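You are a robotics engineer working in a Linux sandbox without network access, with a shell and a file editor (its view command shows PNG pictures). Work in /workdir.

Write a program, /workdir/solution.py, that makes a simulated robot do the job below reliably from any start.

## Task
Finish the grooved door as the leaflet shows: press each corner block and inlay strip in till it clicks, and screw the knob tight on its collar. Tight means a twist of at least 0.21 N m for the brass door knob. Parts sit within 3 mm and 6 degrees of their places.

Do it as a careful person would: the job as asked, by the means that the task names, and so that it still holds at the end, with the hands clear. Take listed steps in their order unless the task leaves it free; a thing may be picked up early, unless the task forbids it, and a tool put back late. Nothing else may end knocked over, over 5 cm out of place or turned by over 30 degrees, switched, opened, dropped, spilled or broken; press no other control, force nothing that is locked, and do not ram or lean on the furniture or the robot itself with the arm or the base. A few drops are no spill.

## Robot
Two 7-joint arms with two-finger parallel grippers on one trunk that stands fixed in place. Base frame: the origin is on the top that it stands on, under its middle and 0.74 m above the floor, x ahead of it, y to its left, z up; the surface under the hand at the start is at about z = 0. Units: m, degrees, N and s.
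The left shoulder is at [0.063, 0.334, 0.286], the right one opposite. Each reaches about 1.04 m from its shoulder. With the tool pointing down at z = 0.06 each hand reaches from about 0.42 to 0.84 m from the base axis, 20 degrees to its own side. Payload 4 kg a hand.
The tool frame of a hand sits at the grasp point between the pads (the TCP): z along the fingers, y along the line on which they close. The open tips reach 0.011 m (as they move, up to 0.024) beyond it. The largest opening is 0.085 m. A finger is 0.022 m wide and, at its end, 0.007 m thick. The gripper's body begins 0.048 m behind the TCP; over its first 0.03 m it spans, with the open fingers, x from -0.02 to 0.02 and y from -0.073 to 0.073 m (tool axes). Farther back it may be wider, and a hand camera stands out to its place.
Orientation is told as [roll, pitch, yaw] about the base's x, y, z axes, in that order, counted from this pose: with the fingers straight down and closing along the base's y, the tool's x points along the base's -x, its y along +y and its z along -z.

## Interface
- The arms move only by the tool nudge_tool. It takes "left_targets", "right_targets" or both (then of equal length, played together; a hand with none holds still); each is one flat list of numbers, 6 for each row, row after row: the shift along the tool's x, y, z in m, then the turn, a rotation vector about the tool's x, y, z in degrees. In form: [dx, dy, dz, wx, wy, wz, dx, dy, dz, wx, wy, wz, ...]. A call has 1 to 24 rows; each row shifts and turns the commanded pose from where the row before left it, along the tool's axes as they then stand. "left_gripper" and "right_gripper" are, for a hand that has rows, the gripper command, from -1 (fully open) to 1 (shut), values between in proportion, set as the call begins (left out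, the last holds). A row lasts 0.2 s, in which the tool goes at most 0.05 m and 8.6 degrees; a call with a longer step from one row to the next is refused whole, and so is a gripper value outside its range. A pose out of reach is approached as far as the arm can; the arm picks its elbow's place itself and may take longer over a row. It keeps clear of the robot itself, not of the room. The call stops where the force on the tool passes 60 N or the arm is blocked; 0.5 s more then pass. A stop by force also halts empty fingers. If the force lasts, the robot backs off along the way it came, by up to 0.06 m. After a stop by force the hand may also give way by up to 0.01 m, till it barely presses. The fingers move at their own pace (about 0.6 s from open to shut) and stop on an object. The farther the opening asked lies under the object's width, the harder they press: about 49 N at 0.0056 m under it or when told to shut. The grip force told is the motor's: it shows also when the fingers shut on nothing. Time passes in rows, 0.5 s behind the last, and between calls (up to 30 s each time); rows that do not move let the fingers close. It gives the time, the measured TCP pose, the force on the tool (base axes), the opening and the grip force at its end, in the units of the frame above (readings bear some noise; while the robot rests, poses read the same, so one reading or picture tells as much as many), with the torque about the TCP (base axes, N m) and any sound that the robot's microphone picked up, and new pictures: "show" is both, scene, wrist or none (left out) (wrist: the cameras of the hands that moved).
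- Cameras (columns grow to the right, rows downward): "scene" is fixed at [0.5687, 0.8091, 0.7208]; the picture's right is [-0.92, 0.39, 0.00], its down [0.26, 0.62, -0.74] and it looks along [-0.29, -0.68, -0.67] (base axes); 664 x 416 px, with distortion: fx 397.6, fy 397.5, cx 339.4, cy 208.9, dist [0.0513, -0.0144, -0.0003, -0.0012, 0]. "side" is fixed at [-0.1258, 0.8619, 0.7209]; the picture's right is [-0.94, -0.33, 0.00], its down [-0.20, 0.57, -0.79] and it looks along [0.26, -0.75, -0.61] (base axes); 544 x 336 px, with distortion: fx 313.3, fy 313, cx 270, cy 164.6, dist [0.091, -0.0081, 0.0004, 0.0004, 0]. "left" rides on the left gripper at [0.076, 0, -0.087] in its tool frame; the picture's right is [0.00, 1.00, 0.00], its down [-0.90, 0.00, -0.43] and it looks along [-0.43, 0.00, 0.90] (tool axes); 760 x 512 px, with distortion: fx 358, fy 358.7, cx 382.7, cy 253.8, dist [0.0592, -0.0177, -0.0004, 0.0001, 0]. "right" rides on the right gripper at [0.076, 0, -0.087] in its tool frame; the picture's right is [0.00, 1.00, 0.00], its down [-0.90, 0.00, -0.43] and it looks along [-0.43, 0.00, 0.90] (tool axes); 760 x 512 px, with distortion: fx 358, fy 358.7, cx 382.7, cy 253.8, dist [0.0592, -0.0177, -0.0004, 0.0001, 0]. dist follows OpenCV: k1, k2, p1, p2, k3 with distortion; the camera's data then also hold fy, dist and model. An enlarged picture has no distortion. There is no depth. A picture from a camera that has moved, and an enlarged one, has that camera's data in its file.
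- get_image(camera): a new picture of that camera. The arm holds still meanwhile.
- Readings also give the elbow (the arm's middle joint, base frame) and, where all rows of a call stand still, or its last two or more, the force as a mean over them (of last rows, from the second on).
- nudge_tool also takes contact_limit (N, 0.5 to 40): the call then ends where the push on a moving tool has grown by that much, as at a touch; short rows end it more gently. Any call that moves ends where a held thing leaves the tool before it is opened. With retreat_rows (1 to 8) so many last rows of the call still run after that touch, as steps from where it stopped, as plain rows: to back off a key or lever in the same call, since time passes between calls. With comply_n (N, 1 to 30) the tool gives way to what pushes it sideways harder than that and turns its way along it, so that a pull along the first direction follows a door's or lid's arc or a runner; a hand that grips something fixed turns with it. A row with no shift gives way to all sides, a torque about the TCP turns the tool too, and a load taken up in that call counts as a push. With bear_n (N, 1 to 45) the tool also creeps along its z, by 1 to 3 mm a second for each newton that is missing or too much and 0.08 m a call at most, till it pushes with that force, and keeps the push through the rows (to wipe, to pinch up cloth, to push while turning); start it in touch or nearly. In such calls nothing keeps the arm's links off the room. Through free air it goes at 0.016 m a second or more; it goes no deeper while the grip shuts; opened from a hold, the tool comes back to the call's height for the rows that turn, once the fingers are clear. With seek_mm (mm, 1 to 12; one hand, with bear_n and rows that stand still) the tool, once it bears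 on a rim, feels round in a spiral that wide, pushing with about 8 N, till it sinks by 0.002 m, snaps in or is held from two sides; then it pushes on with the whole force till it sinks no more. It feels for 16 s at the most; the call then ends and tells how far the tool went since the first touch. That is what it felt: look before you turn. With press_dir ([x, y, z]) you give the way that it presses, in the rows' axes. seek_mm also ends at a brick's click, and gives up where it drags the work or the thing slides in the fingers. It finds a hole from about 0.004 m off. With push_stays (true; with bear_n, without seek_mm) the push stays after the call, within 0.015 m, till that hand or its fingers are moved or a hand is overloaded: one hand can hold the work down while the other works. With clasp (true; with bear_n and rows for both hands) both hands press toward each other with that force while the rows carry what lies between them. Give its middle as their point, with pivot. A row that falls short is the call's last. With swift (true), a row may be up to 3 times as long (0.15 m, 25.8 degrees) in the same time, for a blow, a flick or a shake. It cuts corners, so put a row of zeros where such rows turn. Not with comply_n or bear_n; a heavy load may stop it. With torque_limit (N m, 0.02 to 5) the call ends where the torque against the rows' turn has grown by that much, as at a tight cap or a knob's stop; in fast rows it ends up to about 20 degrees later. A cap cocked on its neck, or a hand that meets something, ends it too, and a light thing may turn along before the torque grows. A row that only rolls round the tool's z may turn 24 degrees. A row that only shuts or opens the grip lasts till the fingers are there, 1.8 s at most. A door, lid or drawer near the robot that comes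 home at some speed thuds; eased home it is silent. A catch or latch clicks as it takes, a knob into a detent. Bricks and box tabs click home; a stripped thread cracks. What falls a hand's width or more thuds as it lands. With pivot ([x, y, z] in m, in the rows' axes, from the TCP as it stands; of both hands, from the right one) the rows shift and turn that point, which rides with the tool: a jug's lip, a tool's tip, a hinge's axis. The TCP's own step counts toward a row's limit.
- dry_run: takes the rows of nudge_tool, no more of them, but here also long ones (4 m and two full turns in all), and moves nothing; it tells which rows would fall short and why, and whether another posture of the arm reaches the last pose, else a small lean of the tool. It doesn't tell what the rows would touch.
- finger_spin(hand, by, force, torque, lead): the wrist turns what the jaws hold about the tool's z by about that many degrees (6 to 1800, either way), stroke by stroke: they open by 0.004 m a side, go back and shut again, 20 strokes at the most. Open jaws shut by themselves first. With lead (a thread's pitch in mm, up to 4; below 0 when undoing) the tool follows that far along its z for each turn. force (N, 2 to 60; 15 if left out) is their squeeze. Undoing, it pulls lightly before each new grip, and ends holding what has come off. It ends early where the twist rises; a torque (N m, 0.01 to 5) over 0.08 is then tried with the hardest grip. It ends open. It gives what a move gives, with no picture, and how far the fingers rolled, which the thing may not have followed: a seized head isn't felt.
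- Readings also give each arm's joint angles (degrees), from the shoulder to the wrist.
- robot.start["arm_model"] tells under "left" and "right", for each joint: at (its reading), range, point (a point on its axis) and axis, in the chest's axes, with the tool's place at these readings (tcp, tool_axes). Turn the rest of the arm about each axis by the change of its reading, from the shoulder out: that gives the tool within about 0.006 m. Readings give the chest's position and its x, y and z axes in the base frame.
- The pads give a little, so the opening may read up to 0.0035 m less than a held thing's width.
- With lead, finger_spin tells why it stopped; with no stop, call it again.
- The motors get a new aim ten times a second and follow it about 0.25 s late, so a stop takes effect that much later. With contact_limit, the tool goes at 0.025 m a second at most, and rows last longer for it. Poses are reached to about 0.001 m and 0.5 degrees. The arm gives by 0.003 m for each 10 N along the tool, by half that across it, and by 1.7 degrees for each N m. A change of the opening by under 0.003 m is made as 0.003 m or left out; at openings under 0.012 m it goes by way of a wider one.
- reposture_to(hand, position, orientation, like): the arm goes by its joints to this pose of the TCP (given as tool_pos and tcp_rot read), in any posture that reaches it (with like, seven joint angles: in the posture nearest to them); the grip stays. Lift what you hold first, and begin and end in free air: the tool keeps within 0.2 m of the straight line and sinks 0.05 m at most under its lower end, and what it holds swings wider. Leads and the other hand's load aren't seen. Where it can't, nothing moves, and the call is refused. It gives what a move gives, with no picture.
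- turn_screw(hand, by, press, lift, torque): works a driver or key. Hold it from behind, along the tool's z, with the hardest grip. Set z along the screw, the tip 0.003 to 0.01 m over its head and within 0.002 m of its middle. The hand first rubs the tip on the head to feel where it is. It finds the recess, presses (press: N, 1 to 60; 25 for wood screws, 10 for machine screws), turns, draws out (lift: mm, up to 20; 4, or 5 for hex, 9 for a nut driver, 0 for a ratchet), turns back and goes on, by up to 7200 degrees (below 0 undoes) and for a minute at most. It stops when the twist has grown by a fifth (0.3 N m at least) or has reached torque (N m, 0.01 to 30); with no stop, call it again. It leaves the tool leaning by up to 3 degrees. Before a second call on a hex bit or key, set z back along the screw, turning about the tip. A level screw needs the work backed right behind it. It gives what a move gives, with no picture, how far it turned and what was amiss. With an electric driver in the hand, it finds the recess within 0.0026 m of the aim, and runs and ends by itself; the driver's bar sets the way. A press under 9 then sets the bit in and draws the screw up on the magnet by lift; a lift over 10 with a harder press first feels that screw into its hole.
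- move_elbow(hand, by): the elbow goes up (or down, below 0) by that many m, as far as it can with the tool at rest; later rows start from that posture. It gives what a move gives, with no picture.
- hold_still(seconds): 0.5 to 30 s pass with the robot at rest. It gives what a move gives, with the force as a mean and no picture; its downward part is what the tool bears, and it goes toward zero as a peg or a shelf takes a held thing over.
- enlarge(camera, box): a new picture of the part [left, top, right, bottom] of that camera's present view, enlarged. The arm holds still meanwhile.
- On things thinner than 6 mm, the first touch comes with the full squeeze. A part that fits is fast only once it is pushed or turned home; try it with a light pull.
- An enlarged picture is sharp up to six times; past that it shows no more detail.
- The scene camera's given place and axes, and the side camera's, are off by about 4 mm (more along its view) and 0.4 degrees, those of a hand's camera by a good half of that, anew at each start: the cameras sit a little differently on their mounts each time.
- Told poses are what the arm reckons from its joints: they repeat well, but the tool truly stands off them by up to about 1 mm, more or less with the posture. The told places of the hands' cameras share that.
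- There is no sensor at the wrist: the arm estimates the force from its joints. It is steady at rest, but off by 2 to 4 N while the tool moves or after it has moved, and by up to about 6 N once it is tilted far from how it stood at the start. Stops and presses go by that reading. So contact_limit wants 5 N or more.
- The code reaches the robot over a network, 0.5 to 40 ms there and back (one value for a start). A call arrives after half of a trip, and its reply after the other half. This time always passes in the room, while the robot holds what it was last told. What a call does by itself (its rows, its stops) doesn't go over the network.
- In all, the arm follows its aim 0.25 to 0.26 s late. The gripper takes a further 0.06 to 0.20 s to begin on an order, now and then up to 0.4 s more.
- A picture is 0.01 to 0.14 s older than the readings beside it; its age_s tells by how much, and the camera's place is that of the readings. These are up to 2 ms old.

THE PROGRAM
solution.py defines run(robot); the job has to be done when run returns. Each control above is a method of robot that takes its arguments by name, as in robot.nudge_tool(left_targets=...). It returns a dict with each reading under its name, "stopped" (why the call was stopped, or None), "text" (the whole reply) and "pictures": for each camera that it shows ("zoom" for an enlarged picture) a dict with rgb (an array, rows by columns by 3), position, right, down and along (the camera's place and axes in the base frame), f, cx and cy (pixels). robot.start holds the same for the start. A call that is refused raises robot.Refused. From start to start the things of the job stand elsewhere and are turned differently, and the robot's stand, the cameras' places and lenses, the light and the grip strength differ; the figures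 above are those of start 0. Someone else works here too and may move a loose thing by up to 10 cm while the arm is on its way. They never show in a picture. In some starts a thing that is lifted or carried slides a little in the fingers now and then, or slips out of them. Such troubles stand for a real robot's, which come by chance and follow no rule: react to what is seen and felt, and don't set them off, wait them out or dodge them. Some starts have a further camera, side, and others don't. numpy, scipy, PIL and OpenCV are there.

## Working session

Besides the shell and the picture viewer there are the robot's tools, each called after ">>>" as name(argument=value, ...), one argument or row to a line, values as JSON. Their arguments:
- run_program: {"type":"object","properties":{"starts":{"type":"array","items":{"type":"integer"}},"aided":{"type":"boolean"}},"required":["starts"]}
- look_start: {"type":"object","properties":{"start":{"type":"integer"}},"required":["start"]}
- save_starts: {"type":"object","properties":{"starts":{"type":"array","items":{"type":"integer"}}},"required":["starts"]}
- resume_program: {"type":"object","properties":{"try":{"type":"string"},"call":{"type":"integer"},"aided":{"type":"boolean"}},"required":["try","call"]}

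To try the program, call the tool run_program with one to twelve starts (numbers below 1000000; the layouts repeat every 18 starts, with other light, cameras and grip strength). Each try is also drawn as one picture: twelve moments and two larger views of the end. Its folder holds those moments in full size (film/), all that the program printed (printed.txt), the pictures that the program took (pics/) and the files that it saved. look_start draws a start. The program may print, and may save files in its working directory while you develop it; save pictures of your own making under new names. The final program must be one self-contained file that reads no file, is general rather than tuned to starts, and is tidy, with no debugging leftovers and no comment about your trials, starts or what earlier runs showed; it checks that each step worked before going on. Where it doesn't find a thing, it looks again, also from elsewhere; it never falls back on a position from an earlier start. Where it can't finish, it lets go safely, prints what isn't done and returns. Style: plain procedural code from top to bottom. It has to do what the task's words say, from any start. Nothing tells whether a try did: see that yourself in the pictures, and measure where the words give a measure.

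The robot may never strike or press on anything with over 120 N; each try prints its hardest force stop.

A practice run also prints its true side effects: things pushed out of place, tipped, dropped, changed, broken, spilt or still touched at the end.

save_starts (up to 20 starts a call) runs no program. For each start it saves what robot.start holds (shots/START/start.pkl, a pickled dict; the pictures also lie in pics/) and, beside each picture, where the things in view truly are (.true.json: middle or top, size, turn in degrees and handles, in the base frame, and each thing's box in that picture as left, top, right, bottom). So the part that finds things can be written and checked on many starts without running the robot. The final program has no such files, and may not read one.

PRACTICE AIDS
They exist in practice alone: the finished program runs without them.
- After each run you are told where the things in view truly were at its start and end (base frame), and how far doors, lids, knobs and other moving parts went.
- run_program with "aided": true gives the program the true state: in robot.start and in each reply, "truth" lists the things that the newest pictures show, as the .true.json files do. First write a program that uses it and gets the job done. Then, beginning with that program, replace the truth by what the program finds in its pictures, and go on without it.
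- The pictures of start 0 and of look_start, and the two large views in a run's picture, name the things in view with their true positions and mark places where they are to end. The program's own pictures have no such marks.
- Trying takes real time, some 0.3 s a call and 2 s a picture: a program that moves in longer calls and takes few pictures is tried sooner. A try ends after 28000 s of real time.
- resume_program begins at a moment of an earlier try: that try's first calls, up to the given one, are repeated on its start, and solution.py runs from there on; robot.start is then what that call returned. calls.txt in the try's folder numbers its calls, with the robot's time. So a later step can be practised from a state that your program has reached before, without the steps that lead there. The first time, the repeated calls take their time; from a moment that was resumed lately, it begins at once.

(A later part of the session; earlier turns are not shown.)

```bash
cd /workdir; cat dev/src/40_motion.py dev/src/50_vision.py
```

```text
# ---------------------------------------------------------------- moving

def tool_pose(hand):
    pose = shift(*S.reading[hand + "_tool_pos"])
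    pose[:3, :3] = Rotation.from_euler("xyz", S.reading[hand + "_tcp_rot"], degrees=True).as_matrix()
    return pose @ DOWN


def joints_of(hand):
    return np.array(S.reading[hand + "_joint angles"], float)


def opening_of(hand):
    return float(np.clip(S.reading[hand + "_grip_width"], 0, WIDEST))


def force_on(hand):
    return np.array(S.reading[hand + "_force"], float)


def down_for(hand):
    """Straight down, in the tool's axes."""
    return (-tool_pose(hand)[2, :3]).tolist()


def command(control, **arguments):
    """Runs one of the robot's controls, keeps its readings and counts the snaps heard."""
    try:
        S.reading = getattr(S.robot, control)(**arguments)
    except S.robot.Refused as refusal:
        raise Trouble("%s was refused: %s" % (control, refusal))
    S.snaps += sum(line.count("snap") for line in S.reading["text"].splitlines() if line.startswith("heard"))
    return S.reading


def nudge(hand, rows, **options):
    """Plays rows of steps; tells whether a stop ended them."""
    for first in range(0, len(rows), 24):
        flat = [float(value) for row in rows[first:first + 24] for value in row]
        if command("nudge_tool", **{hand + "_targets": flat}, **options)["stopped"]:
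            return True
    return False


def rows_through(hand, poses, stride=0.048):
    """Rows that take the tool from where it is through the poses, in straight lines."""
    poses = [tool_pose(hand)] + poses_through(tool_pose(hand), poses, stride)
    return [step_between(a, b) for a, b in zip(poses, poses[1:])]


def is_at(hand, pose, distance, angle):
    error = step_between(tool_pose(hand), pose)
    return norm(error[:3]) <= distance and norm(error[3:]) <= angle


def move_through(hand, poses, stride=0.048, **options):
    """Straight moves that must not be stopped."""
    if nudge(hand, rows_through(hand, poses, stride), **options):
        raise Trouble("the %s hand was stopped: %s" % (hand, S.reading["stopped"]))


def move(hand, pose, stride=0.03, **options):
    move_through(hand, [pose], stride, **options)


def move_exactly(hand, pose, distance=0.0007, angle=0.4):
    for _ in range(4):
        if is_at(hand, pose, distance, angle):
            return
        move(hand, pose)
    if not is_at(hand, pose, 0.004, 2):
        raise Trouble("the %s hand did not get to its place" % hand)


def rise(hand, height):
    """Lifts the tool straight up, also when it was pressing."""
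    goal = shift(0, 0, height) @ tool_pose(hand)
    move(hand, goal, 0.015)
    if goal[2, 3] - tool_pose(hand)[2, 3] > 0.004:
        move(hand, goal)


def has_lost_load(hand):
    return bool(S.load[hand]) and opening_of(hand) < S.load[hand].width - 0.006


def check_load(hand):
    if has_lost_load(hand):
        raise Trouble("the %s slipped out of the fingers" % S.load[hand].kind)


def back_off():
    """After a mishap: notes what the hands still hold, and draws them away from whatever they are at."""
    command("hold_still", seconds=1)
    for hand in HANDS:
        if has_lost_load(hand):
            S.load[hand], S.lost_at = None, tool_pose(hand)[:3, 3]
        elif S.load[hand]:
            S.load[hand].mishaps += 1
    for hand in sorted(HANDS, key=lambda hand: bool(S.load[hand])):
        if tool_pose(hand)[2, 3] < 0.075:
            nudge(hand, rows_through(hand, [shift(0, 0, 0.045) @ tool_pose(hand)], 0.015))
        elif not S.load[hand] and norm(tool_pose(hand)[:3, 3] - tool_pose(OTHER[hand])[:3, 3]) < 0.2:
            nudge(hand, [np.array([0, 0, -0.015, 0, 0, 0])] * 3)


def set_opening(hand, opening):
    """Opens or shuts the fingers, and waits until they rest."""
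    for _ in range(3):
        before = opening_of(hand)
        if abs(before - opening) < 0.0012:
            return
        nudge(hand, [np.zeros(6)], **{hand + "_gripper": float(np.clip(1 - 2 * opening / WIDEST, -1, 1))})
        if abs(opening_of(hand) - before) < 0.0003:
            return


def poses_along(hand, route):
    """Tool poses, a row apart, along straight lines in the joints."""
    poses = []
    for start, end in zip(route, route[1:]):
        fine = forward(hand, np.linspace(start, end, 13))[1]
        steps = np.array([step_between(a, b) for a, b in zip(fine, fine[1:])])
        count = int(np.ceil(12 * max(norm(steps[:, :3], axis=1).max() / 0.044, norm(steps[:, 3:], axis=1).max() / 7.8)))
        poses += list(forward(hand, np.linspace(start, end, max(count, 1) + 1))[1][1:])
    return poses


def take_posture(hand, joints):
    """Moves an arm by its joints, or by rows along the same way if the robot declines that."""
    pose = forward(hand, joints)[1][0]
    angles = Rotation.from_matrix((pose @ DOWN)[:3, :3]).as_euler("xyz", degrees=True)
    try:
        command("reposture_to", hand=hand, position=pose[:3, 3].tolist(), orientation=angles.tolist(), like=joints.tolist())
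    except Trouble:
        move_through(hand, poses_along(hand, [joints_of(hand), joints]))
    if S.reading["stopped"]:
        raise Trouble("the %s hand was stopped: %s" % (hand, S.reading["stopped"]))


def travel(posture):
    """Takes an arm through free air to a posture: by rows where they lead it well, else by its joints."""
    hand = posture.hand
    route = [joints_of(hand)] + plan_route(hand, posture.joints)
    poses = poses_along(hand, route)
    postures = follow(hand, route[0], poses + poses_through(poses[-1], posture.poses))
    way, work = postures[:len(poses)], postures[len(poses):]
    low, high = S.arms[hand].limits.T
    if ((postures > np.minimum(low, route[0] - 1)) & (postures < np.maximum(high, route[0] + 1))).all() \
            and np.abs(way[-1] - posture.joints).max() < 60 and passage_check(hand, posture.joints)(way) \
            and clearance(hand, work).min() > min(posture.gap, 0.02) - 0.003:
        move_through(hand, poses)
    else:
        for start, end in zip(route, route[1:]):
            for joints in joint_line(start, end, 60)[1:]:
                take_posture(hand, joints)
    move_exactly(hand, posture.poses[0], 0.004, 2)


def find_parking(hand):
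    """A posture well out to the arm's own side."""
    outwards = 1 if hand == "left" else -1
    for bearing, height in product((60, 45, 30, 15, 0, -15), (0.2, 0.34)):
        pose = shift(*S.arms[hand].points[0, :2], height) @ turn(Z, outwards * bearing) @ shift(0.3) @ turn(Z, 180) @ DOWN
        joints = inverse(hand, pose)[len(SWIVELS) // 2]
        centres, radii = spheres(hand, joints, finger_spheres(WIDEST))
        if np.isfinite(joints).all() and (distance_to(tall_things(), centres[0]) - radii).min() > 0.03:
            return SimpleNamespace(hand=hand, joints=joints, poses=[pose], gap=0.03)
    return SimpleNamespace(hand=hand, joints=joints_of(hand), poses=[tool_pose(hand)], gap=0.0)


def is_parked(hand):
    return is_at(hand, S.parking[hand].poses[0], 0.02, 10)


def park(hand):
    if not is_parked(hand):
        travel(S.parking[hand])


def go_alone(posture):
    """Takes an arm to a posture, with the other one out of its way."""
    park(OTHER[posture.hand])
    travel(posture)


# ---------------------------------------------------------------- pictures and fitting shapes to them

CELL = 0.002


def make_view(picture, hand=None):
    """A picture with its camera's pose, ready for measuring."""
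    camera = np.eye(4)
    camera[:3] = np.column_stack([picture[key] for key in ("right", "down", "along", "position")])
    camera[:3, :3] = Rotation.from_matrix(camera[:3, :3]).as_matrix()
    rgb = np.asarray(picture["rgb"], np.float32)
    view = SimpleNamespace(rgb=rgb, tone=cv2.GaussianBlur(np.log(rgb + 30), (0, 0), 0.8), camera=camera, hand=hand,
                           focal=np.array([picture["f"], picture.get("fy", picture["f"])]),
                           centre=np.array([picture["cx"], picture["cy"]]) - 0.5,
                           distortion=np.array(picture.get("dist", np.zeros(5)), float))
    if hand:
        view.tool = tool_pose(hand)
        view.camera = view.tool @ S.mount[hand]
        own = arm_solids(hand)
        view.blockers = own[:2] + own[4:] + arm_solids(OTHER[hand]) + MAST
    else:
        view.blockers = arm_solids("left") + arm_solids("right") + MAST
    view.eye = view.camera[:3, 3]
    return view


def project(view, points):
    """Pixels and depths of points."""
    local = (points - view.eye) @ view.camera[:3, :3]
    depth = np.maximum(local[..., 2], 1e-3)
    x, y = np.clip(local[..., 0] / depth, -2, 2), np.clip(local[..., 1] / depth, -2, 2)
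    k1, k2, p1, p2, _ = view.distortion
    r2 = np.minimum(x * x + y * y, 2.5)
    radial = 1 + k1 * r2 + k2 * r2 * r2
    bent = np.stack([x * radial + 2 * p1 * x * y + p2 * (r2 + 2 * x * x),
                     y * radial + 2 * p2 * x * y + p1 * (r2 + 2 * y * y)], -1)
    return bent * view.focal + view.centre, depth


def in_picture(view, pixels, border=3):
    return ((pixels > border) & (pixels < np.array(view.rgb.shape[1::-1]) - 1 - border)).all(-1)


def sample(image, pixels):
    flat = pixels.reshape(len(pixels), -1, 2).astype(np.float32)
    values = cv2.remap(image, flat, None, cv2.INTER_LINEAR, borderMode=cv2.BORDER_REPLICATE)
    return values.reshape(pixels.shape[:-1] + image.shape[2:])


def visible_edges(shape, pose, view, blockers):
    """Points and directions of the shape's edges that the view can show."""
    eye = place(inv(pose), view.eye)
    sight = eye - shape.points
    front, next_front = (shape.faces * sight).sum(1) > 0, (shape.next_faces * sight).sum(1) > 0
    points = place(pose, shape.points)
    keep = np.where(shape.smooth, front != next_front, front | next_front) & in_picture(view, project(view, points)[0])
    keep[keep] = ~hidden(shape.solids, shape.points[keep], eye, -5e-5)
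    keep[keep] = ~hidden(blockers, points[keep], view.eye, 3e-4)
    return points[keep], shape.tangents[keep] @ pose[:3, :3].T


def nearby_edges(view, points, tangents, reach, count=6):
    """Searches across each model edge for edges in the picture.

    Gives the direction of the search in space, the offsets and strengths of what was found, and a pixel's size.
    """
    pixels, depth = project(view, points)
    along = project(view, points + 1e-4 * tangents)[0] - pixels
    along /= norm(along, axis=1, keepdims=True) + 1e-12
    across = along[:, ::-1] * [-1, 1]
    pixel_size = depth / view.focal[0]
    span = int(np.clip(reach / np.median(pixel_size), 4, 70))
    grid = (pixels[:, None, None] + np.arange(-span, span + 1)[:, None, None] * across[:, None, None]
            + np.array([-3, -1.5, 0, 1.5, 3])[:, None] * along[:, None, None])
    tones = sample(view.tone, grid)
    profile = tones.mean(2)
    slope = norm(profile[:, 2:] - profile[:, :-2], axis=-1) / 2
    slant = norm(tones[:, 1:-1, -1] - tones[:, 1:-1, 0], axis=-1) / 6
    before, peak, after = slope[:, :-2], slope[:, 1:-1], slope[:, 2:]
    sharpness = np.where((peak > before) & (peak >= after), np.maximum(peak - slant[:, 1:-1], 0), 0)
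    offsets = np.arange(2 - span, span - 1) + np.clip((before - after) / (2 * (before - 2 * peak + after) - 1e-9), -1, 1)
    best = np.argsort(-sharpness, 1)[:, :count]
    pad = ((0, 0), (0, count - best.shape[1]))
    sharpness = np.pad(np.take_along_axis(sharpness, best, 1), pad)
    offsets = np.pad(np.take_along_axis(offsets, best, 1), pad) * pixel_size[:, None]
    slope_of_ray = (((pixels - view.centre) / view.focal) * across).sum(1)
    direction = np.c_[across, -slope_of_ray] @ view.camera[:3, :3].T
    return direction, offsets, sharpness ** 2 / (sharpness ** 2 + 0.018 ** 2), pixel_size


def fit(shape, pose, views, spread, blurs, axes=None, blockers=()):
    """Moves a shape until its edges lie on edges in the views.

    spread holds the first guess's uncertainty in shifts along and turns about the axes; blurs are the stages'
    tolerances, from coarse to fine. The result tells the pose, which share of the visible edges was found, and a
    score that grows with what was found and falls with what was missed.
    """
    axes = np.eye(3) if axes is None else axes[:3, :3]
    spread = np.maximum(np.r_[spread[:3], np.radians(spread[3:])], 1e-7)
    total = np.zeros(6)
    random = np.random.default_rng(0)
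    for blur in blurs:
        middle = place(pose, shape.middle)
        found = []
        for view in views:
            points, tangents = visible_edges(shape, pose, view, view.blockers + list(blockers))
            if len(points):
                direction, *rest = nearby_edges(view, points, tangents, 5 * blur)
                found.append((np.c_[direction @ axes, np.cross(points - middle, direction) @ axes], *rest))
        if sum(len(each[0]) for each in found) < 8:
            return SimpleNamespace(pose=pose, share=0.0, score=0.0, count=0)
        lever, offsets, strength, pixel_size = (np.concatenate(each) for each in zip(*found))
        width = np.maximum(blur, 0.7 * pixel_size)[:, None]

        def closeness(expected):
            return strength * np.exp(-0.5 * ((offsets - expected[..., None]) / width) ** 2)

        trials = random.normal(size=(150, 6)) * np.minimum(spread, 2 * blur / (np.abs(lever).max(0) + 1e-9))
        trials[0] = 0
        merit = closeness(trials @ lever.T).max(-1).sum(1) - (((trials + total) / spread) ** 2).sum(1)
        step = trials[merit.argmax()]
        for _ in range(5):
            weights = closeness(lever @ step) ** 2
            aim = (weights * offsets).sum(1) / (weights.sum(1) + 1e-9)
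            trust = np.sqrt(weights.max(1)) / width[:, 0] ** 2
            step = np.linalg.solve(lever.T @ (lever * trust[:, None]) + np.diag(2 / spread ** 2),
                                   lever.T @ (trust * aim) - 2 * total / spread ** 2)
        total += step
        pose = shift(*(middle + axes @ step[:3])) @ turn(axes @ np.degrees(step[3:]), 1.0) @ shift(*-middle) @ pose
    support = closeness(lever @ step).max(-1)
    return SimpleNamespace(pose=pose, share=support.mean(), score=(support - 0.3).sum(), count=len(support))


def best_fit(shape, guesses, *arguments):
    return max((fit(shape, guess, *arguments) for guess in guesses), key=lambda result: result.score)


def slope_map(views, area, height, colour):
    """Which way a colour grows across a level area, as the views show it together; views from above count most."""
    xs, ys = (np.arange(low, high, CELL) for low, high in area)
    points = np.stack(np.broadcast_arrays(xs[None], ys[:, None], height), -1)
    coarse = points[::4, ::4]
    slopes, weights = np.zeros((len(ys), len(xs), 2), np.float32), np.full((len(ys), len(xs), 1), 0.002, np.float32)
    for view in views:
        valid = in_picture(view, project(view, coarse)[0], 6)
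        valid[valid] = ~hidden(view.blockers + S.leaflet, coarse[valid], view.eye, 0.002)
        if valid.any():
            steepness = (view.eye[2] - height) / norm(view.eye - coarse, axis=-1)
            weight = (cv2.erode(valid.astype(np.uint8), np.ones((2, 2))) * steepness ** 8).repeat(4, 0).repeat(4, 1)
            plan = cv2.GaussianBlur(sample(view.tone @ np.float32(colour), project(view, points)[0]), (0, 0), 0.9)
            slope = np.stack(np.gradient(plan)[::-1], -1)
            weight = weight[:len(ys), :len(xs), None]
            slopes += weight * slope / np.sqrt((slope ** 2).sum(-1, keepdims=True) + 0.03 ** 2)
            weights += weight
    return slopes / weights


def match_outline(views, area, height, colour, size, yaws, count=1):
    """The places in an area where a rectangle (two sizes) or a disc (one) stands out by its colour, the best first."""
    if len(size) == 1:
        sides = [(normal, [normal * size[0] / 2]) for normal in lathe((0, 1), sides=16)]
    else:
        sides = [(sign * normal, (sign * normal / 2 + np.outer(np.linspace(-0.4, 0.4, samples), along)) * [*size, 0])
                 for sign in (-1, 1) for normal, along, samples in
                 ((X, Y, 3 + int(size[1] / 0.015)), (Y, X, 3 + int(size[0] / 0.015)))]
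    slopes = slope_map(views, area, height, colour)
    rows, columns = slopes.shape[:2]
    reach = int(norm(size) / 2 / CELL) + 2
    slope_x, slope_y = (np.pad(slopes[..., k], reach) for k in (0, 1))
    best, best_yaw = np.full((rows, columns), -1, np.float32), np.zeros((rows, columns))
    for yaw in yaws:
        response, turned = np.zeros_like(best), turn(Z, yaw)
        for normal, points in sides:
            inwards = -place(turned, normal) / len(points) / len(sides)
            rise = cv2.addWeighted(slope_x, inwards[0], slope_y, inwards[1], 0)
            for column, row, _ in np.round(place(turned, points) / CELL).astype(int) + reach:
                response += rise[row:row + rows, column:column + columns]
        best_yaw[response > best] = yaw
        best = np.maximum(best, response)
    matches = []
    for _ in range(count):
        row, column = np.unravel_index(best.argmax(), best.shape)
        pose = shift(area[0][0] + column * CELL, area[1][0] + row * CELL) @ turn(Z, best_yaw[row, column])
        matches.append(SimpleNamespace(pose=pose, height=height, response=float(best[row, column])))
        ends = place(pose, np.outer([-0.5, 0.5], X) * (size[0] - size[-1]))[:, :2] - [area[0][0], area[1][0]]
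        cv2.line(best, *np.round(ends / CELL).astype(int).tolist(), -1.0, int(1.3 * size[-1] / CELL))
    return matches
```

```bash
cd /workdir; cat dev/src/52_finding.py dev/src/55_looking.py
```

```text
# ---------------------------------------------------------------- finding things in pictures

# Mixes of the red, green and blue tones that make a material stand out.
BRASS, SILVER, STEEL, BLUISH = (0.9, 0.5, -1), (-0.3, 0, 1.2), (-1.2, 0, 0.2), (-3, 0, 3)
DARK, LAMINATE = (-0.3, -0.4, -0.3), (1.5, -1.5, 0)

# How the parts look from above: the kind, a bonus for outlines that little else shares, the height of the outline
# on the table, its colour, size and turns.
OUTLINES = [("block", 0, 0.012, BRASS, (0.025, 0.025), np.arange(0, 90, 10)),
            ("block", -0.1, 0.014, BRASS, (0.021,), [0]),
            ("knob", 0, 0.022, BRASS, (0.031,), [0]),
            ("collar", 0, 0.006, STEEL, (0.035,), [0]),
            ("collar", 0, 0.007, BLUISH, (0.035,), [0]),
            ("long strip", 0.094, 0.011, SILVER, (0.215, 0.014), np.arange(0, 180, 2.5)),
            ("short strip", 0, 0.011, SILVER, (0.111, 0.014), np.arange(0, 180, 4)),
            ("brass strip", 0.035, 0.011, BRASS, (0.150, 0.014), np.arange(0, 180, 3))]

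# How well an outline has to match to be worth a close look, to be taken for a part, and to leave no doubt.
FAINT, LIKELY, SURE = 0.45, 0.68, 0.8


def tipped(degrees, directions):
    return [turn(Z, direction) @ turn(X, degrees) for direction in directions]


# The ways in which a part can lie: flat on the ground, the usual ways first, and last propped on something.
FINE, COARSE = np.arange(0, 360, 22.5), np.arange(0, 360, 45)
STRIP_RESTS = [[turn(X, roll) for roll in rolls] for rolls in ((0, 90, -90, 180), (62, -62), (30, -30, 90, -90, 135, -135))]
RESTS = {"block": [[np.eye(4), turn(X, 180)] + tipped(37, COARSE[::2]),
                   tipped(0, FINE[1:4]) + tipped(180, FINE[1:4]) + tipped(37, FINE) + tipped(90, FINE),
                   tipped(20, COARSE) + tipped(65, COARSE) + tipped(135, FINE) + tipped(160, COARSE)
                   + [pose @ turn(Z, 45) for pose in tipped(30, COARSE) + tipped(150, COARSE)]],
         "knob": [[np.eye(4), turn(X, 180)], tipped(90, FINE), tipped(30, COARSE) + tipped(65, FINE) + tipped(130, COARSE)],
         "collar": [[np.eye(4)], tipped(25, COARSE) + tipped(50, COARSE) + tipped(85, COARSE)],
         **{kind: STRIP_RESTS for kind in STRIP_LENGTH}}


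def middle_of(part):
    return place(part.pose, SHAPES[part.kind].middle)


def spine_of(part):
    """Points along the middle of a part."""
    along = np.outer(np.linspace(-0.5, 0.5, 21), X) * STRIP_LENGTH.get(part.kind, 0)
    return place(part.pose, SHAPES[part.kind].middle + along)


def overlap(part, other):
    return min(distance_to(solids_of([a]), spine_of(b)[1:-1]).min() for a, b in ((part, other), (other, part))) < 0.002


def still_needed(kind):
    return sum(each == kind for each, _ in SEATS[S.done:])


def ground_under(point):
    """The height of the table, a board or the door at a place."""
    low = np.array([[point[0], point[1], 0.001]])
    if distance_to(moved(S.door, [DOOR_SLAB]), low)[0] < 0:
        return DOOR_TOP
    return BOARD_TOP if distance_to(board_solids(), low)[0] < 0 else 0.0


def resting_poses(kind, seen, yaw, rests, eye):
    """Poses in which a part would lie on the ground, or stand in a slot, and show at the point seen from the eye."""
    shape, ground, poses = SHAPES[kind], ground_under(seen), []
    for rest in rests:
        axes = turn(Z, yaw) @ rest
        heights = place(axes, shape.corners)[:, 2]
        feet = [ground]
        if ground > 0 and rest[2, 2] > 0.99 and kind not in ("knob", "collar"):
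            feet = [ground - TENON] + feet * (kind == "block")
        for foot in feet:
            spot = seen + (eye - seen) * (foot + 0.75 * np.ptp(heights) - seen[2]) / (eye[2] - seen[2])
            poses.append(shift(*(spot - place(axes, shape.middle))[:2], foot - heights.min()) @ axes)
    return poses


def find_parts(views, area):
    """Roughly where the views show loose parts in an area, and hunches of where else some might lie.

    Places at which a close look found nothing count for less.
    """
    candidates = []
    for (kind, bonus, height, colour, size, yaws), lift in product(OUTLINES, (0, 0.012)):
        for match in match_outline(views, area, height + lift, colour, size, yaws, 7) if still_needed(kind) else ():
            seen, yaw = match.pose[:3, 3] + (height + lift) * Z, heading(match.pose[:3, 0])
            eye = min((view.eye for view in views), key=lambda eye: norm(eye - seen))
            pose = resting_poses(kind, seen, yaw, [np.eye(4)], eye)[0]
            merit = match.response + bonus - 0.04 * (lift > 0 and ground_under(seen) == 0)
            part = SimpleNamespace(kind=kind, pose=pose, seen=seen, yaw=yaw, merit=merit, failures=0)
            part.merit -= 0.15 * sum(other.kind == kind and overlap(part, other) for other in S.not_there)
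            candidates.append(part)
    parts, hunches = [], []
    for part in sorted(candidates, key=lambda part: -part.merit):
        rivals = [other for other in hunches if other.kind == part.kind]
        if part.merit > FAINT and not any(overlap(part, other) for other in parts + seated_parts() + rivals):
            if part.merit > LIKELY and sum(other.kind == part.kind for other in parts) < still_needed(part.kind):
                parts.append(part)
            elif len(rivals) < 3:
                hunches.append(part)
    return parts, hunches


def recognise(kind, part, views):
    """Fits a kind of part to close views of a roughly known one, trying the ways in which it can lie."""
    blockers = moved(S.door, [DOOR_SLAB]) + board_solids() + S.leaflet
    best = None
    for rests in RESTS[kind]:
        propped = rests is RESTS[kind][-1]
        spread = [0.006, 0.004, *([0.003, 12, 12] if propped else [0.0003, 1.2, 1.2]), 3 if kind in STRIP_LENGTH else 12]
        result = best_fit(SHAPES[kind], resting_poses(kind, part.seen, part.yaw, rests, views[0].eye), views, spread,
                          [0.002, 0.001, 0.0005, 0.00025], turn(Z, part.yaw), blockers)
        if not best or (result.score > best.score + 6 and result.share > best.share + 0.1 * propped):
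            best, result.propped = result, propped
        if best.share > 0.7:
            break
    return best


def table_area():
    corners = place(S.door, box(TABLE_X, TABLE_Y, [0]))
    return np.column_stack([corners.min(0) + 0.01, corners.max(0) - 0.01])[:2]


def find_boards(views):
    """The two boards, one beyond each end of the door."""
    xs, (low, high) = table_area()
    found = {}
    for (kind, shape), (end, ys) in product(BOARDS.items(), enumerate([(low, S.door[1, 3] - 0.19), (S.door[1, 3] + 0.19, high)])):
        match, = match_outline(views, (xs, ys), BOARD_TOP, DARK, np.ptp(shape.corners, axis=0)[:2],
                               heading(S.door[:3, 0]) + np.arange(-16, 17, 2))
        nearest = sorted(views, key=lambda view: norm(view.eye - match.pose[:3, 3]))[:4]
        best = match
        for offsets in (np.outer(np.arange(-0.024, 0.025, 0.008), Y), np.outer(np.arange(-0.008, 0.009, 0.004), X)):
            best = best_fit(shape, [best.pose @ shift(*offset) for offset in offsets], nearest,
                            [0.004, 0.004, 0, 0, 0, 1.5], [0.0015, 0.0007])
        found[kind, end] = best
        found[kind, end].kind = kind
    pairs = [[found[kind, end] for kind, end in zip(BOARDS, ends)] for ends in ((0, 1), (1, 0))]
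    return [board for board in max(pairs, key=lambda pair: pair[0].share + pair[1].share) if board.share > 0.3]


def find_door(views):
    """The door's pose, or None."""
    match, = match_outline(views, ((-0.1, 0.75), (-0.65, 0.65)), DOOR_TOP, LAMINATE, (0.216, 0.38), np.arange(-30, 31, 2))
    result = fit(DOOR, match.pose, views, [0.006, 0.006, 0, 0, 0, 2], [0.003, 0.002, 0.001])
    return result.pose if match.response > 0.22 and match.response + result.share > 0.7 else None


def find_leaflet(views, guess=None):
    """The leaflet's pose, close to a guess or anywhere behind the door, found by its white margin; or None."""
    guess, (depth, width, angle) = (S.door @ shift(0.195), (0.085, 0.2, 12)) if guess is None else (guess, (0.025, 0.035, 2))
    poses = [guess @ turn(Z, yaw) for yaw in range(-angle, angle + 1, 2)]
    places = box(np.arange(-depth, depth, 0.005), np.arange(-width, width, 0.008), [0]) @ guess[:3, :3].T
    rim = LEAFLET.points[::4]
    inwards = np.cross(LEAFLET.tangents[::4], np.cross(*np.diff(LEAFLET_FACE[:3], axis=0)))
    inwards *= 0.005 / norm(inwards, axis=1, keepdims=True)
    merit = np.zeros((len(poses), len(places))) - 0.3 * norm(places, axis=1)
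    for view, (index, pose) in product(views, enumerate(poses)):
        inner, outer = (project(view, place(pose, rim + side * inwards) + places[:, None])[0] for side in (1, -1))
        contrast = (sample(view.tone, inner) - sample(view.tone, outer)).min(-1)
        merit[index] += (np.tanh(np.maximum(contrast, 0) / 0.3) * in_picture(view, inner) * in_picture(view, outer)).mean(1)
    index, spot = np.unravel_index(merit.argmax(), merit.shape)
    result = fit(LEAFLET, shift(*places[spot]) @ poses[index], views, [0.004, 0.006, 0, 0, 0, 1.5], [0.002, 0.001])
    sides = fit(LEAFLET_SIDES, result.pose, views, [0] * 6, [0.001])
    return result.pose if result.share > 0.3 and sides.share * sides.count > 10 else None
# ---------------------------------------------------------------- looking

def lens_at(hand, pose):
    """What a hand's camera would see with the tool at a pose."""
    camera = pose @ S.mount[hand]
    return SimpleNamespace(**{**vars(S.lens[hand]), "camera": camera, "eye": camera[:3, 3]})


def look(hand, points=None, margin=0.015):
    """A picture from a hand's camera; enlarged round the points if any are given."""
    if points is not None:
        lens = lens_at(hand, tool_pose(hand))
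        pixels, depth = project(lens, points)
        size = np.array(lens.rgb.shape[1::-1], float)
        border = margin * lens.focal[0] / np.median(depth)
        low, high = np.clip(pixels.min(0) - border, 0, size), np.clip(pixels.max(0) + border, 0, size)
        half = size / 2 * max(((high - low) / size).max(), 0.2)
        if half[0] < 0.4 * size[0]:
            middle = np.clip((low + high) / 2, half, size - half)
            corners = [int(value) for value in np.r_[middle - half, middle + half]]
            return make_view(S.robot.enlarge(camera=hand, box=corners)["pictures"]["zoom"], hand)
    return make_view(S.robot.get_image(camera=hand)["pictures"][hand], hand)


def corners_of(part):
    return place(part.pose, SHAPES[part.kind].corners)


def calibrate_camera(hand):
    """Finds where the camera really sits on the hand from how it sees the open fingers."""
    a, tip = opening_of(hand) / 2, tip_depth(opening_of(hand))
    outline = [(side * x, z) for side in (-1, 1) for x, z in ((0.0109, tip - 0.0372), (0.0109, tip - 0.0021), (0.0088, tip))]
    pads = make_shape(*[np.array([(x, side * y, z) for x, z in outline for y in ys])
                        for side in (-1, 1) for ys in ((a, a + 0.0015), (a + 0.0015, a + 0.0066))])
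    view = look(hand)
    view.blockers = []
    result = best_fit(pads, [view.tool @ shift(0, 0, z) for z in (-0.004, 0, 0.004)], [view],
                      [0.003] * 3 + [0.01] * 3, [0.002, 0.001, 5e-4, 2e-4, 1e-4], view.tool)
    if result.share > 0.45:
        S.mount[hand] = inv(result.pose) @ view.camera


def camera_pose(hand, eye, yaw, pitch):
    """The tool pose that puts the camera at the eye; the pitch tips the camera's view back towards straight down."""
    axes = turn(Z, yaw) @ turn(Y, pitch) @ DOWN
    return shift(*(eye - place(axes, S.mount[hand][:3, 3]))) @ axes


def reach_cost(hand, point):
    """Prefers the nearer arm, and the one that is at work already."""
    return 2 * norm((point - S.arms[hand].points[0])[:2]) + 0.3 * (not is_parked(OTHER[hand]))


def look_at(target, distance, yaws):
    """Brings the camera of an empty hand to where it sees the target from that far, turned to one of the yaws."""
    choices = []
    for hand, (rank, yaw), (slant, pitch) in product(HANDS, enumerate(yaws), ((20, 0), (15, 20), (35, 0), (0, 15))):
        eye = target + place(turn(Z, yaw) @ turn(Y, -slant), [0, 0, distance])
        if S.load[hand] or hidden(S.leaflet + MAST + trunks(), target[None] + 0.01 * Z, eye, 0.005)[0]:
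            continue
        posture = best_posture(hand, [camera_pose(hand, eye, yaw, pitch)], finger_spheres(WIDEST), TRAVEL_FLOOR)
        if posture:
            posture.cost += 0.15 * (rank // 2) + 0.02 * abs(slant - 20) + reach_cost(hand, target)
            choices.append(posture)
    if not choices:
        raise Trouble("no camera can get a view of the place")
    posture = cheapest(choices)
    go_alone(posture)
    set_opening(posture.hand, WIDEST)
    return posture.hand


def table_cells():
    xs, ys = (np.arange(low + 0.04, high - 0.03, 0.025) for low, high in (TABLE_X, TABLE_Y))
    cells = place(S.door, box(xs, ys, [0.01]))
    return cells[distance_to(S.leaflet + MAST + trunks(), cells) > 0.015]


def cells_seen(lens, cells, blockers):
    seen = in_picture(lens, project(lens, cells)[0], 25) & (norm(cells - lens.eye, axis=1) < 1.3 * lens.eye[2])
    seen[seen] = ~hidden(blockers + S.leaflet, cells[seen], lens.eye, 0.005)
    return seen


def look_over(cells, weights, height):
    """Pictures from above that together show the cells, as far as their weights make it worth while."""
    fingers = [solid(piece) for piece in finger_pieces(WIDEST)]
    choices = []
    for _ in range(200):
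        eye = cells[S.random.choice(len(cells), p=weights / weights.sum())] + [*S.random.normal(0, 0.04, 2), height]
        hand = "left" if eye[1] + S.random.normal(0, 0.04) > S.door[1, 3] / 2 else "right"
        pose = camera_pose(hand, eye, S.random.uniform(0, 360), S.random.choice([5, 15]))
        posture = best_posture(hand, [pose], finger_spheres(WIDEST), TRAVEL_FLOOR)
        if posture and posture.cost < 2.5 and not S.load[hand]:
            posture.seen = cells_seen(lens_at(hand, pose), cells, moved(pose, fingers) + MAST + trunks())
            choices.append(posture)
    plan, wanted = [], weights.copy()
    while choices and len(plan) < 12:
        posture = max(choices, key=lambda choice: wanted @ choice.seen / (4 + choice.cost))
        if wanted @ posture.seen < 0.015 * weights.sum():
            break
        plan.append(posture)
        wanted[posture.seen] *= 0.05
    views = []
    for posture in sorted(plan, key=lambda posture: (is_parked(posture.hand), posture.hand, posture.joints[6])):
        try:
            go_alone(posture)
            set_opening(posture.hand, WIDEST)
            if S.mount[posture.hand] is CAMERA_MOUNT:
                calibrate_camera(posture.hand)
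            views.append(look(posture.hand))
        except Trouble:
            back_off()
    return views


def locate_door(start):
    """Finds the door in the first pictures, or else from higher up; gives the views used."""
    views = [make_view(picture, name if name in HANDS else None) for name, picture in start["pictures"].items()]
    for attempt in range(4):
        S.door = find_door(views)
        if S.door is not None:
            return views
        hand = HANDS[attempt % 2]
        move(hand, shift(-0.06, 0, max(0.0, 0.4 - tool_pose(hand)[2, 3])) @ tool_pose(hand))
        views += [look(hand), make_view(S.robot.get_image(camera="scene")["pictures"]["scene"])]
    raise Trouble("the door was not found")


def locate_leaflet(views, margin):
    """Finds the leaflet, or finds it better, and notes the room that it takes; tells whether the views show it."""
    pose = find_leaflet(views, S.leaflet_pose)
    if pose is not None:
        S.leaflet_pose, S.leaflet = pose, moved(pose, [LEAFLET_BODY - [0, 0, 0, margin]])
    return pose is not None


def survey():
    """Looks over the table until the leaflet, the boards and all parts that are still needed are found."""
    views = []
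    for attempt in range(3):
        cells = table_cells()
        weights = 0.1 ** (sum(cells_seen(view, cells, view.blockers).astype(float) for view in views) + np.zeros(len(cells)))
        if S.leaflet_pose is not None:
            weights[cdist(cells, place(S.leaflet_pose, LEAFLET_FACE[:2])).min(1) < 0.08] *= 8
        views += look_over(cells, weights, 0.4 - 0.05 * attempt)
        if not views:
            continue
        S.door = fit(DOOR, S.door, views, [0.008, 0.008, 0, 0, 0, 1.5], [0.004, 0.002, 0.001]).pose
        has_leaflet = locate_leaflet(views, 0.001)
        S.boards = find_boards(views)
        S.loose, S.hunches = find_parts(views, table_area())
        if has_leaflet and len(S.boards) == len(BOARDS) and len(S.loose) + S.done == len(SEATS):
            return


def search_near(point):
    """Looks anew at the loose parts round a place."""
    cells = table_cells()
    cells = cells[norm((cells - point)[:, :2], axis=1) < 0.16]
    views = look_over(cells, np.ones(len(cells)), 0.33) if len(cells) else []
    if views:
        table = table_area()
        found, S.hunches = find_parts(views, np.clip(point[:2, None] + [-0.26, 0.26], table[:, :1], table[:, 1:]))
        kept = [part for part in S.loose if norm((middle_of(part) - point)[:2]) > 0.14
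                and not any(overlap(part, other) for other in found)]
        S.loose = found + kept
        S.hunches = [part for part in S.hunches if not any(overlap(part, other) for other in kept)]


def examine(part):
    """Takes a close look at a roughly known part; tells whether it is there, and then notes just how it lies."""
    turns = (90, 270, 60, 240, 120, 300, 30, 210, 150, 330, 0, 180) if part.kind in STRIP_LENGTH else range(0, 360, 45)
    hand = look_at(middle_of(part), 0.21, part.yaw + np.array(turns))
    view = look(hand, corners_of(part), 0.025)
    kinds = ("block", "knob") if part.kind in ("block", "knob") else (part.kind,)
    results = {kind: recognise(kind, part, [view]) for kind in kinds}
    kind = max(kinds, key=lambda kind: results[kind].score)
    found = SimpleNamespace(kind=kind, pose=results[kind].pose)
    if results[kind].share < 0.5 or any(overlap(found, other) for other in seated_parts()):
        return False
    part.kind, part.pose, part.view, part.seen, part.merit = kind, found.pose, view, middle_of(found), 1.0
    part.propped = results[kind].propped
    return True


def find(kind, near):
    """The loose part of a kind that lies nearest to a place, closely examined."""
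    surveyed = False
    for _ in range(12):
        if S.lost_at is not None:
            point, S.lost_at = S.lost_at, None
            search_near(point)
        known = sorted((part for part in S.loose if part.kind == kind), key=lambda part: norm(middle_of(part) - near) + part.failures)
        part = next(iter(known + [part for part in S.hunches if part.kind == kind]), None)
        if part is None and surveyed:
            break
        if part is None:
            survey()
            surveyed = True
            continue
        part.failures += 1
        is_there = examine(part)
        S.loose, S.hunches = ([other for other in parts if other is not part] for parts in (S.loose, S.hunches))
        if is_there:
            S.loose = [part] + [other for other in S.loose if norm(middle_of(other) - middle_of(part)) > 0.008]
            if part.kind == kind:
                return part
        else:
            S.not_there.append(part)
            S.lost_at = middle_of(part) if part.merit > SURE else None
    raise Trouble("no %s was found" % kind)
```

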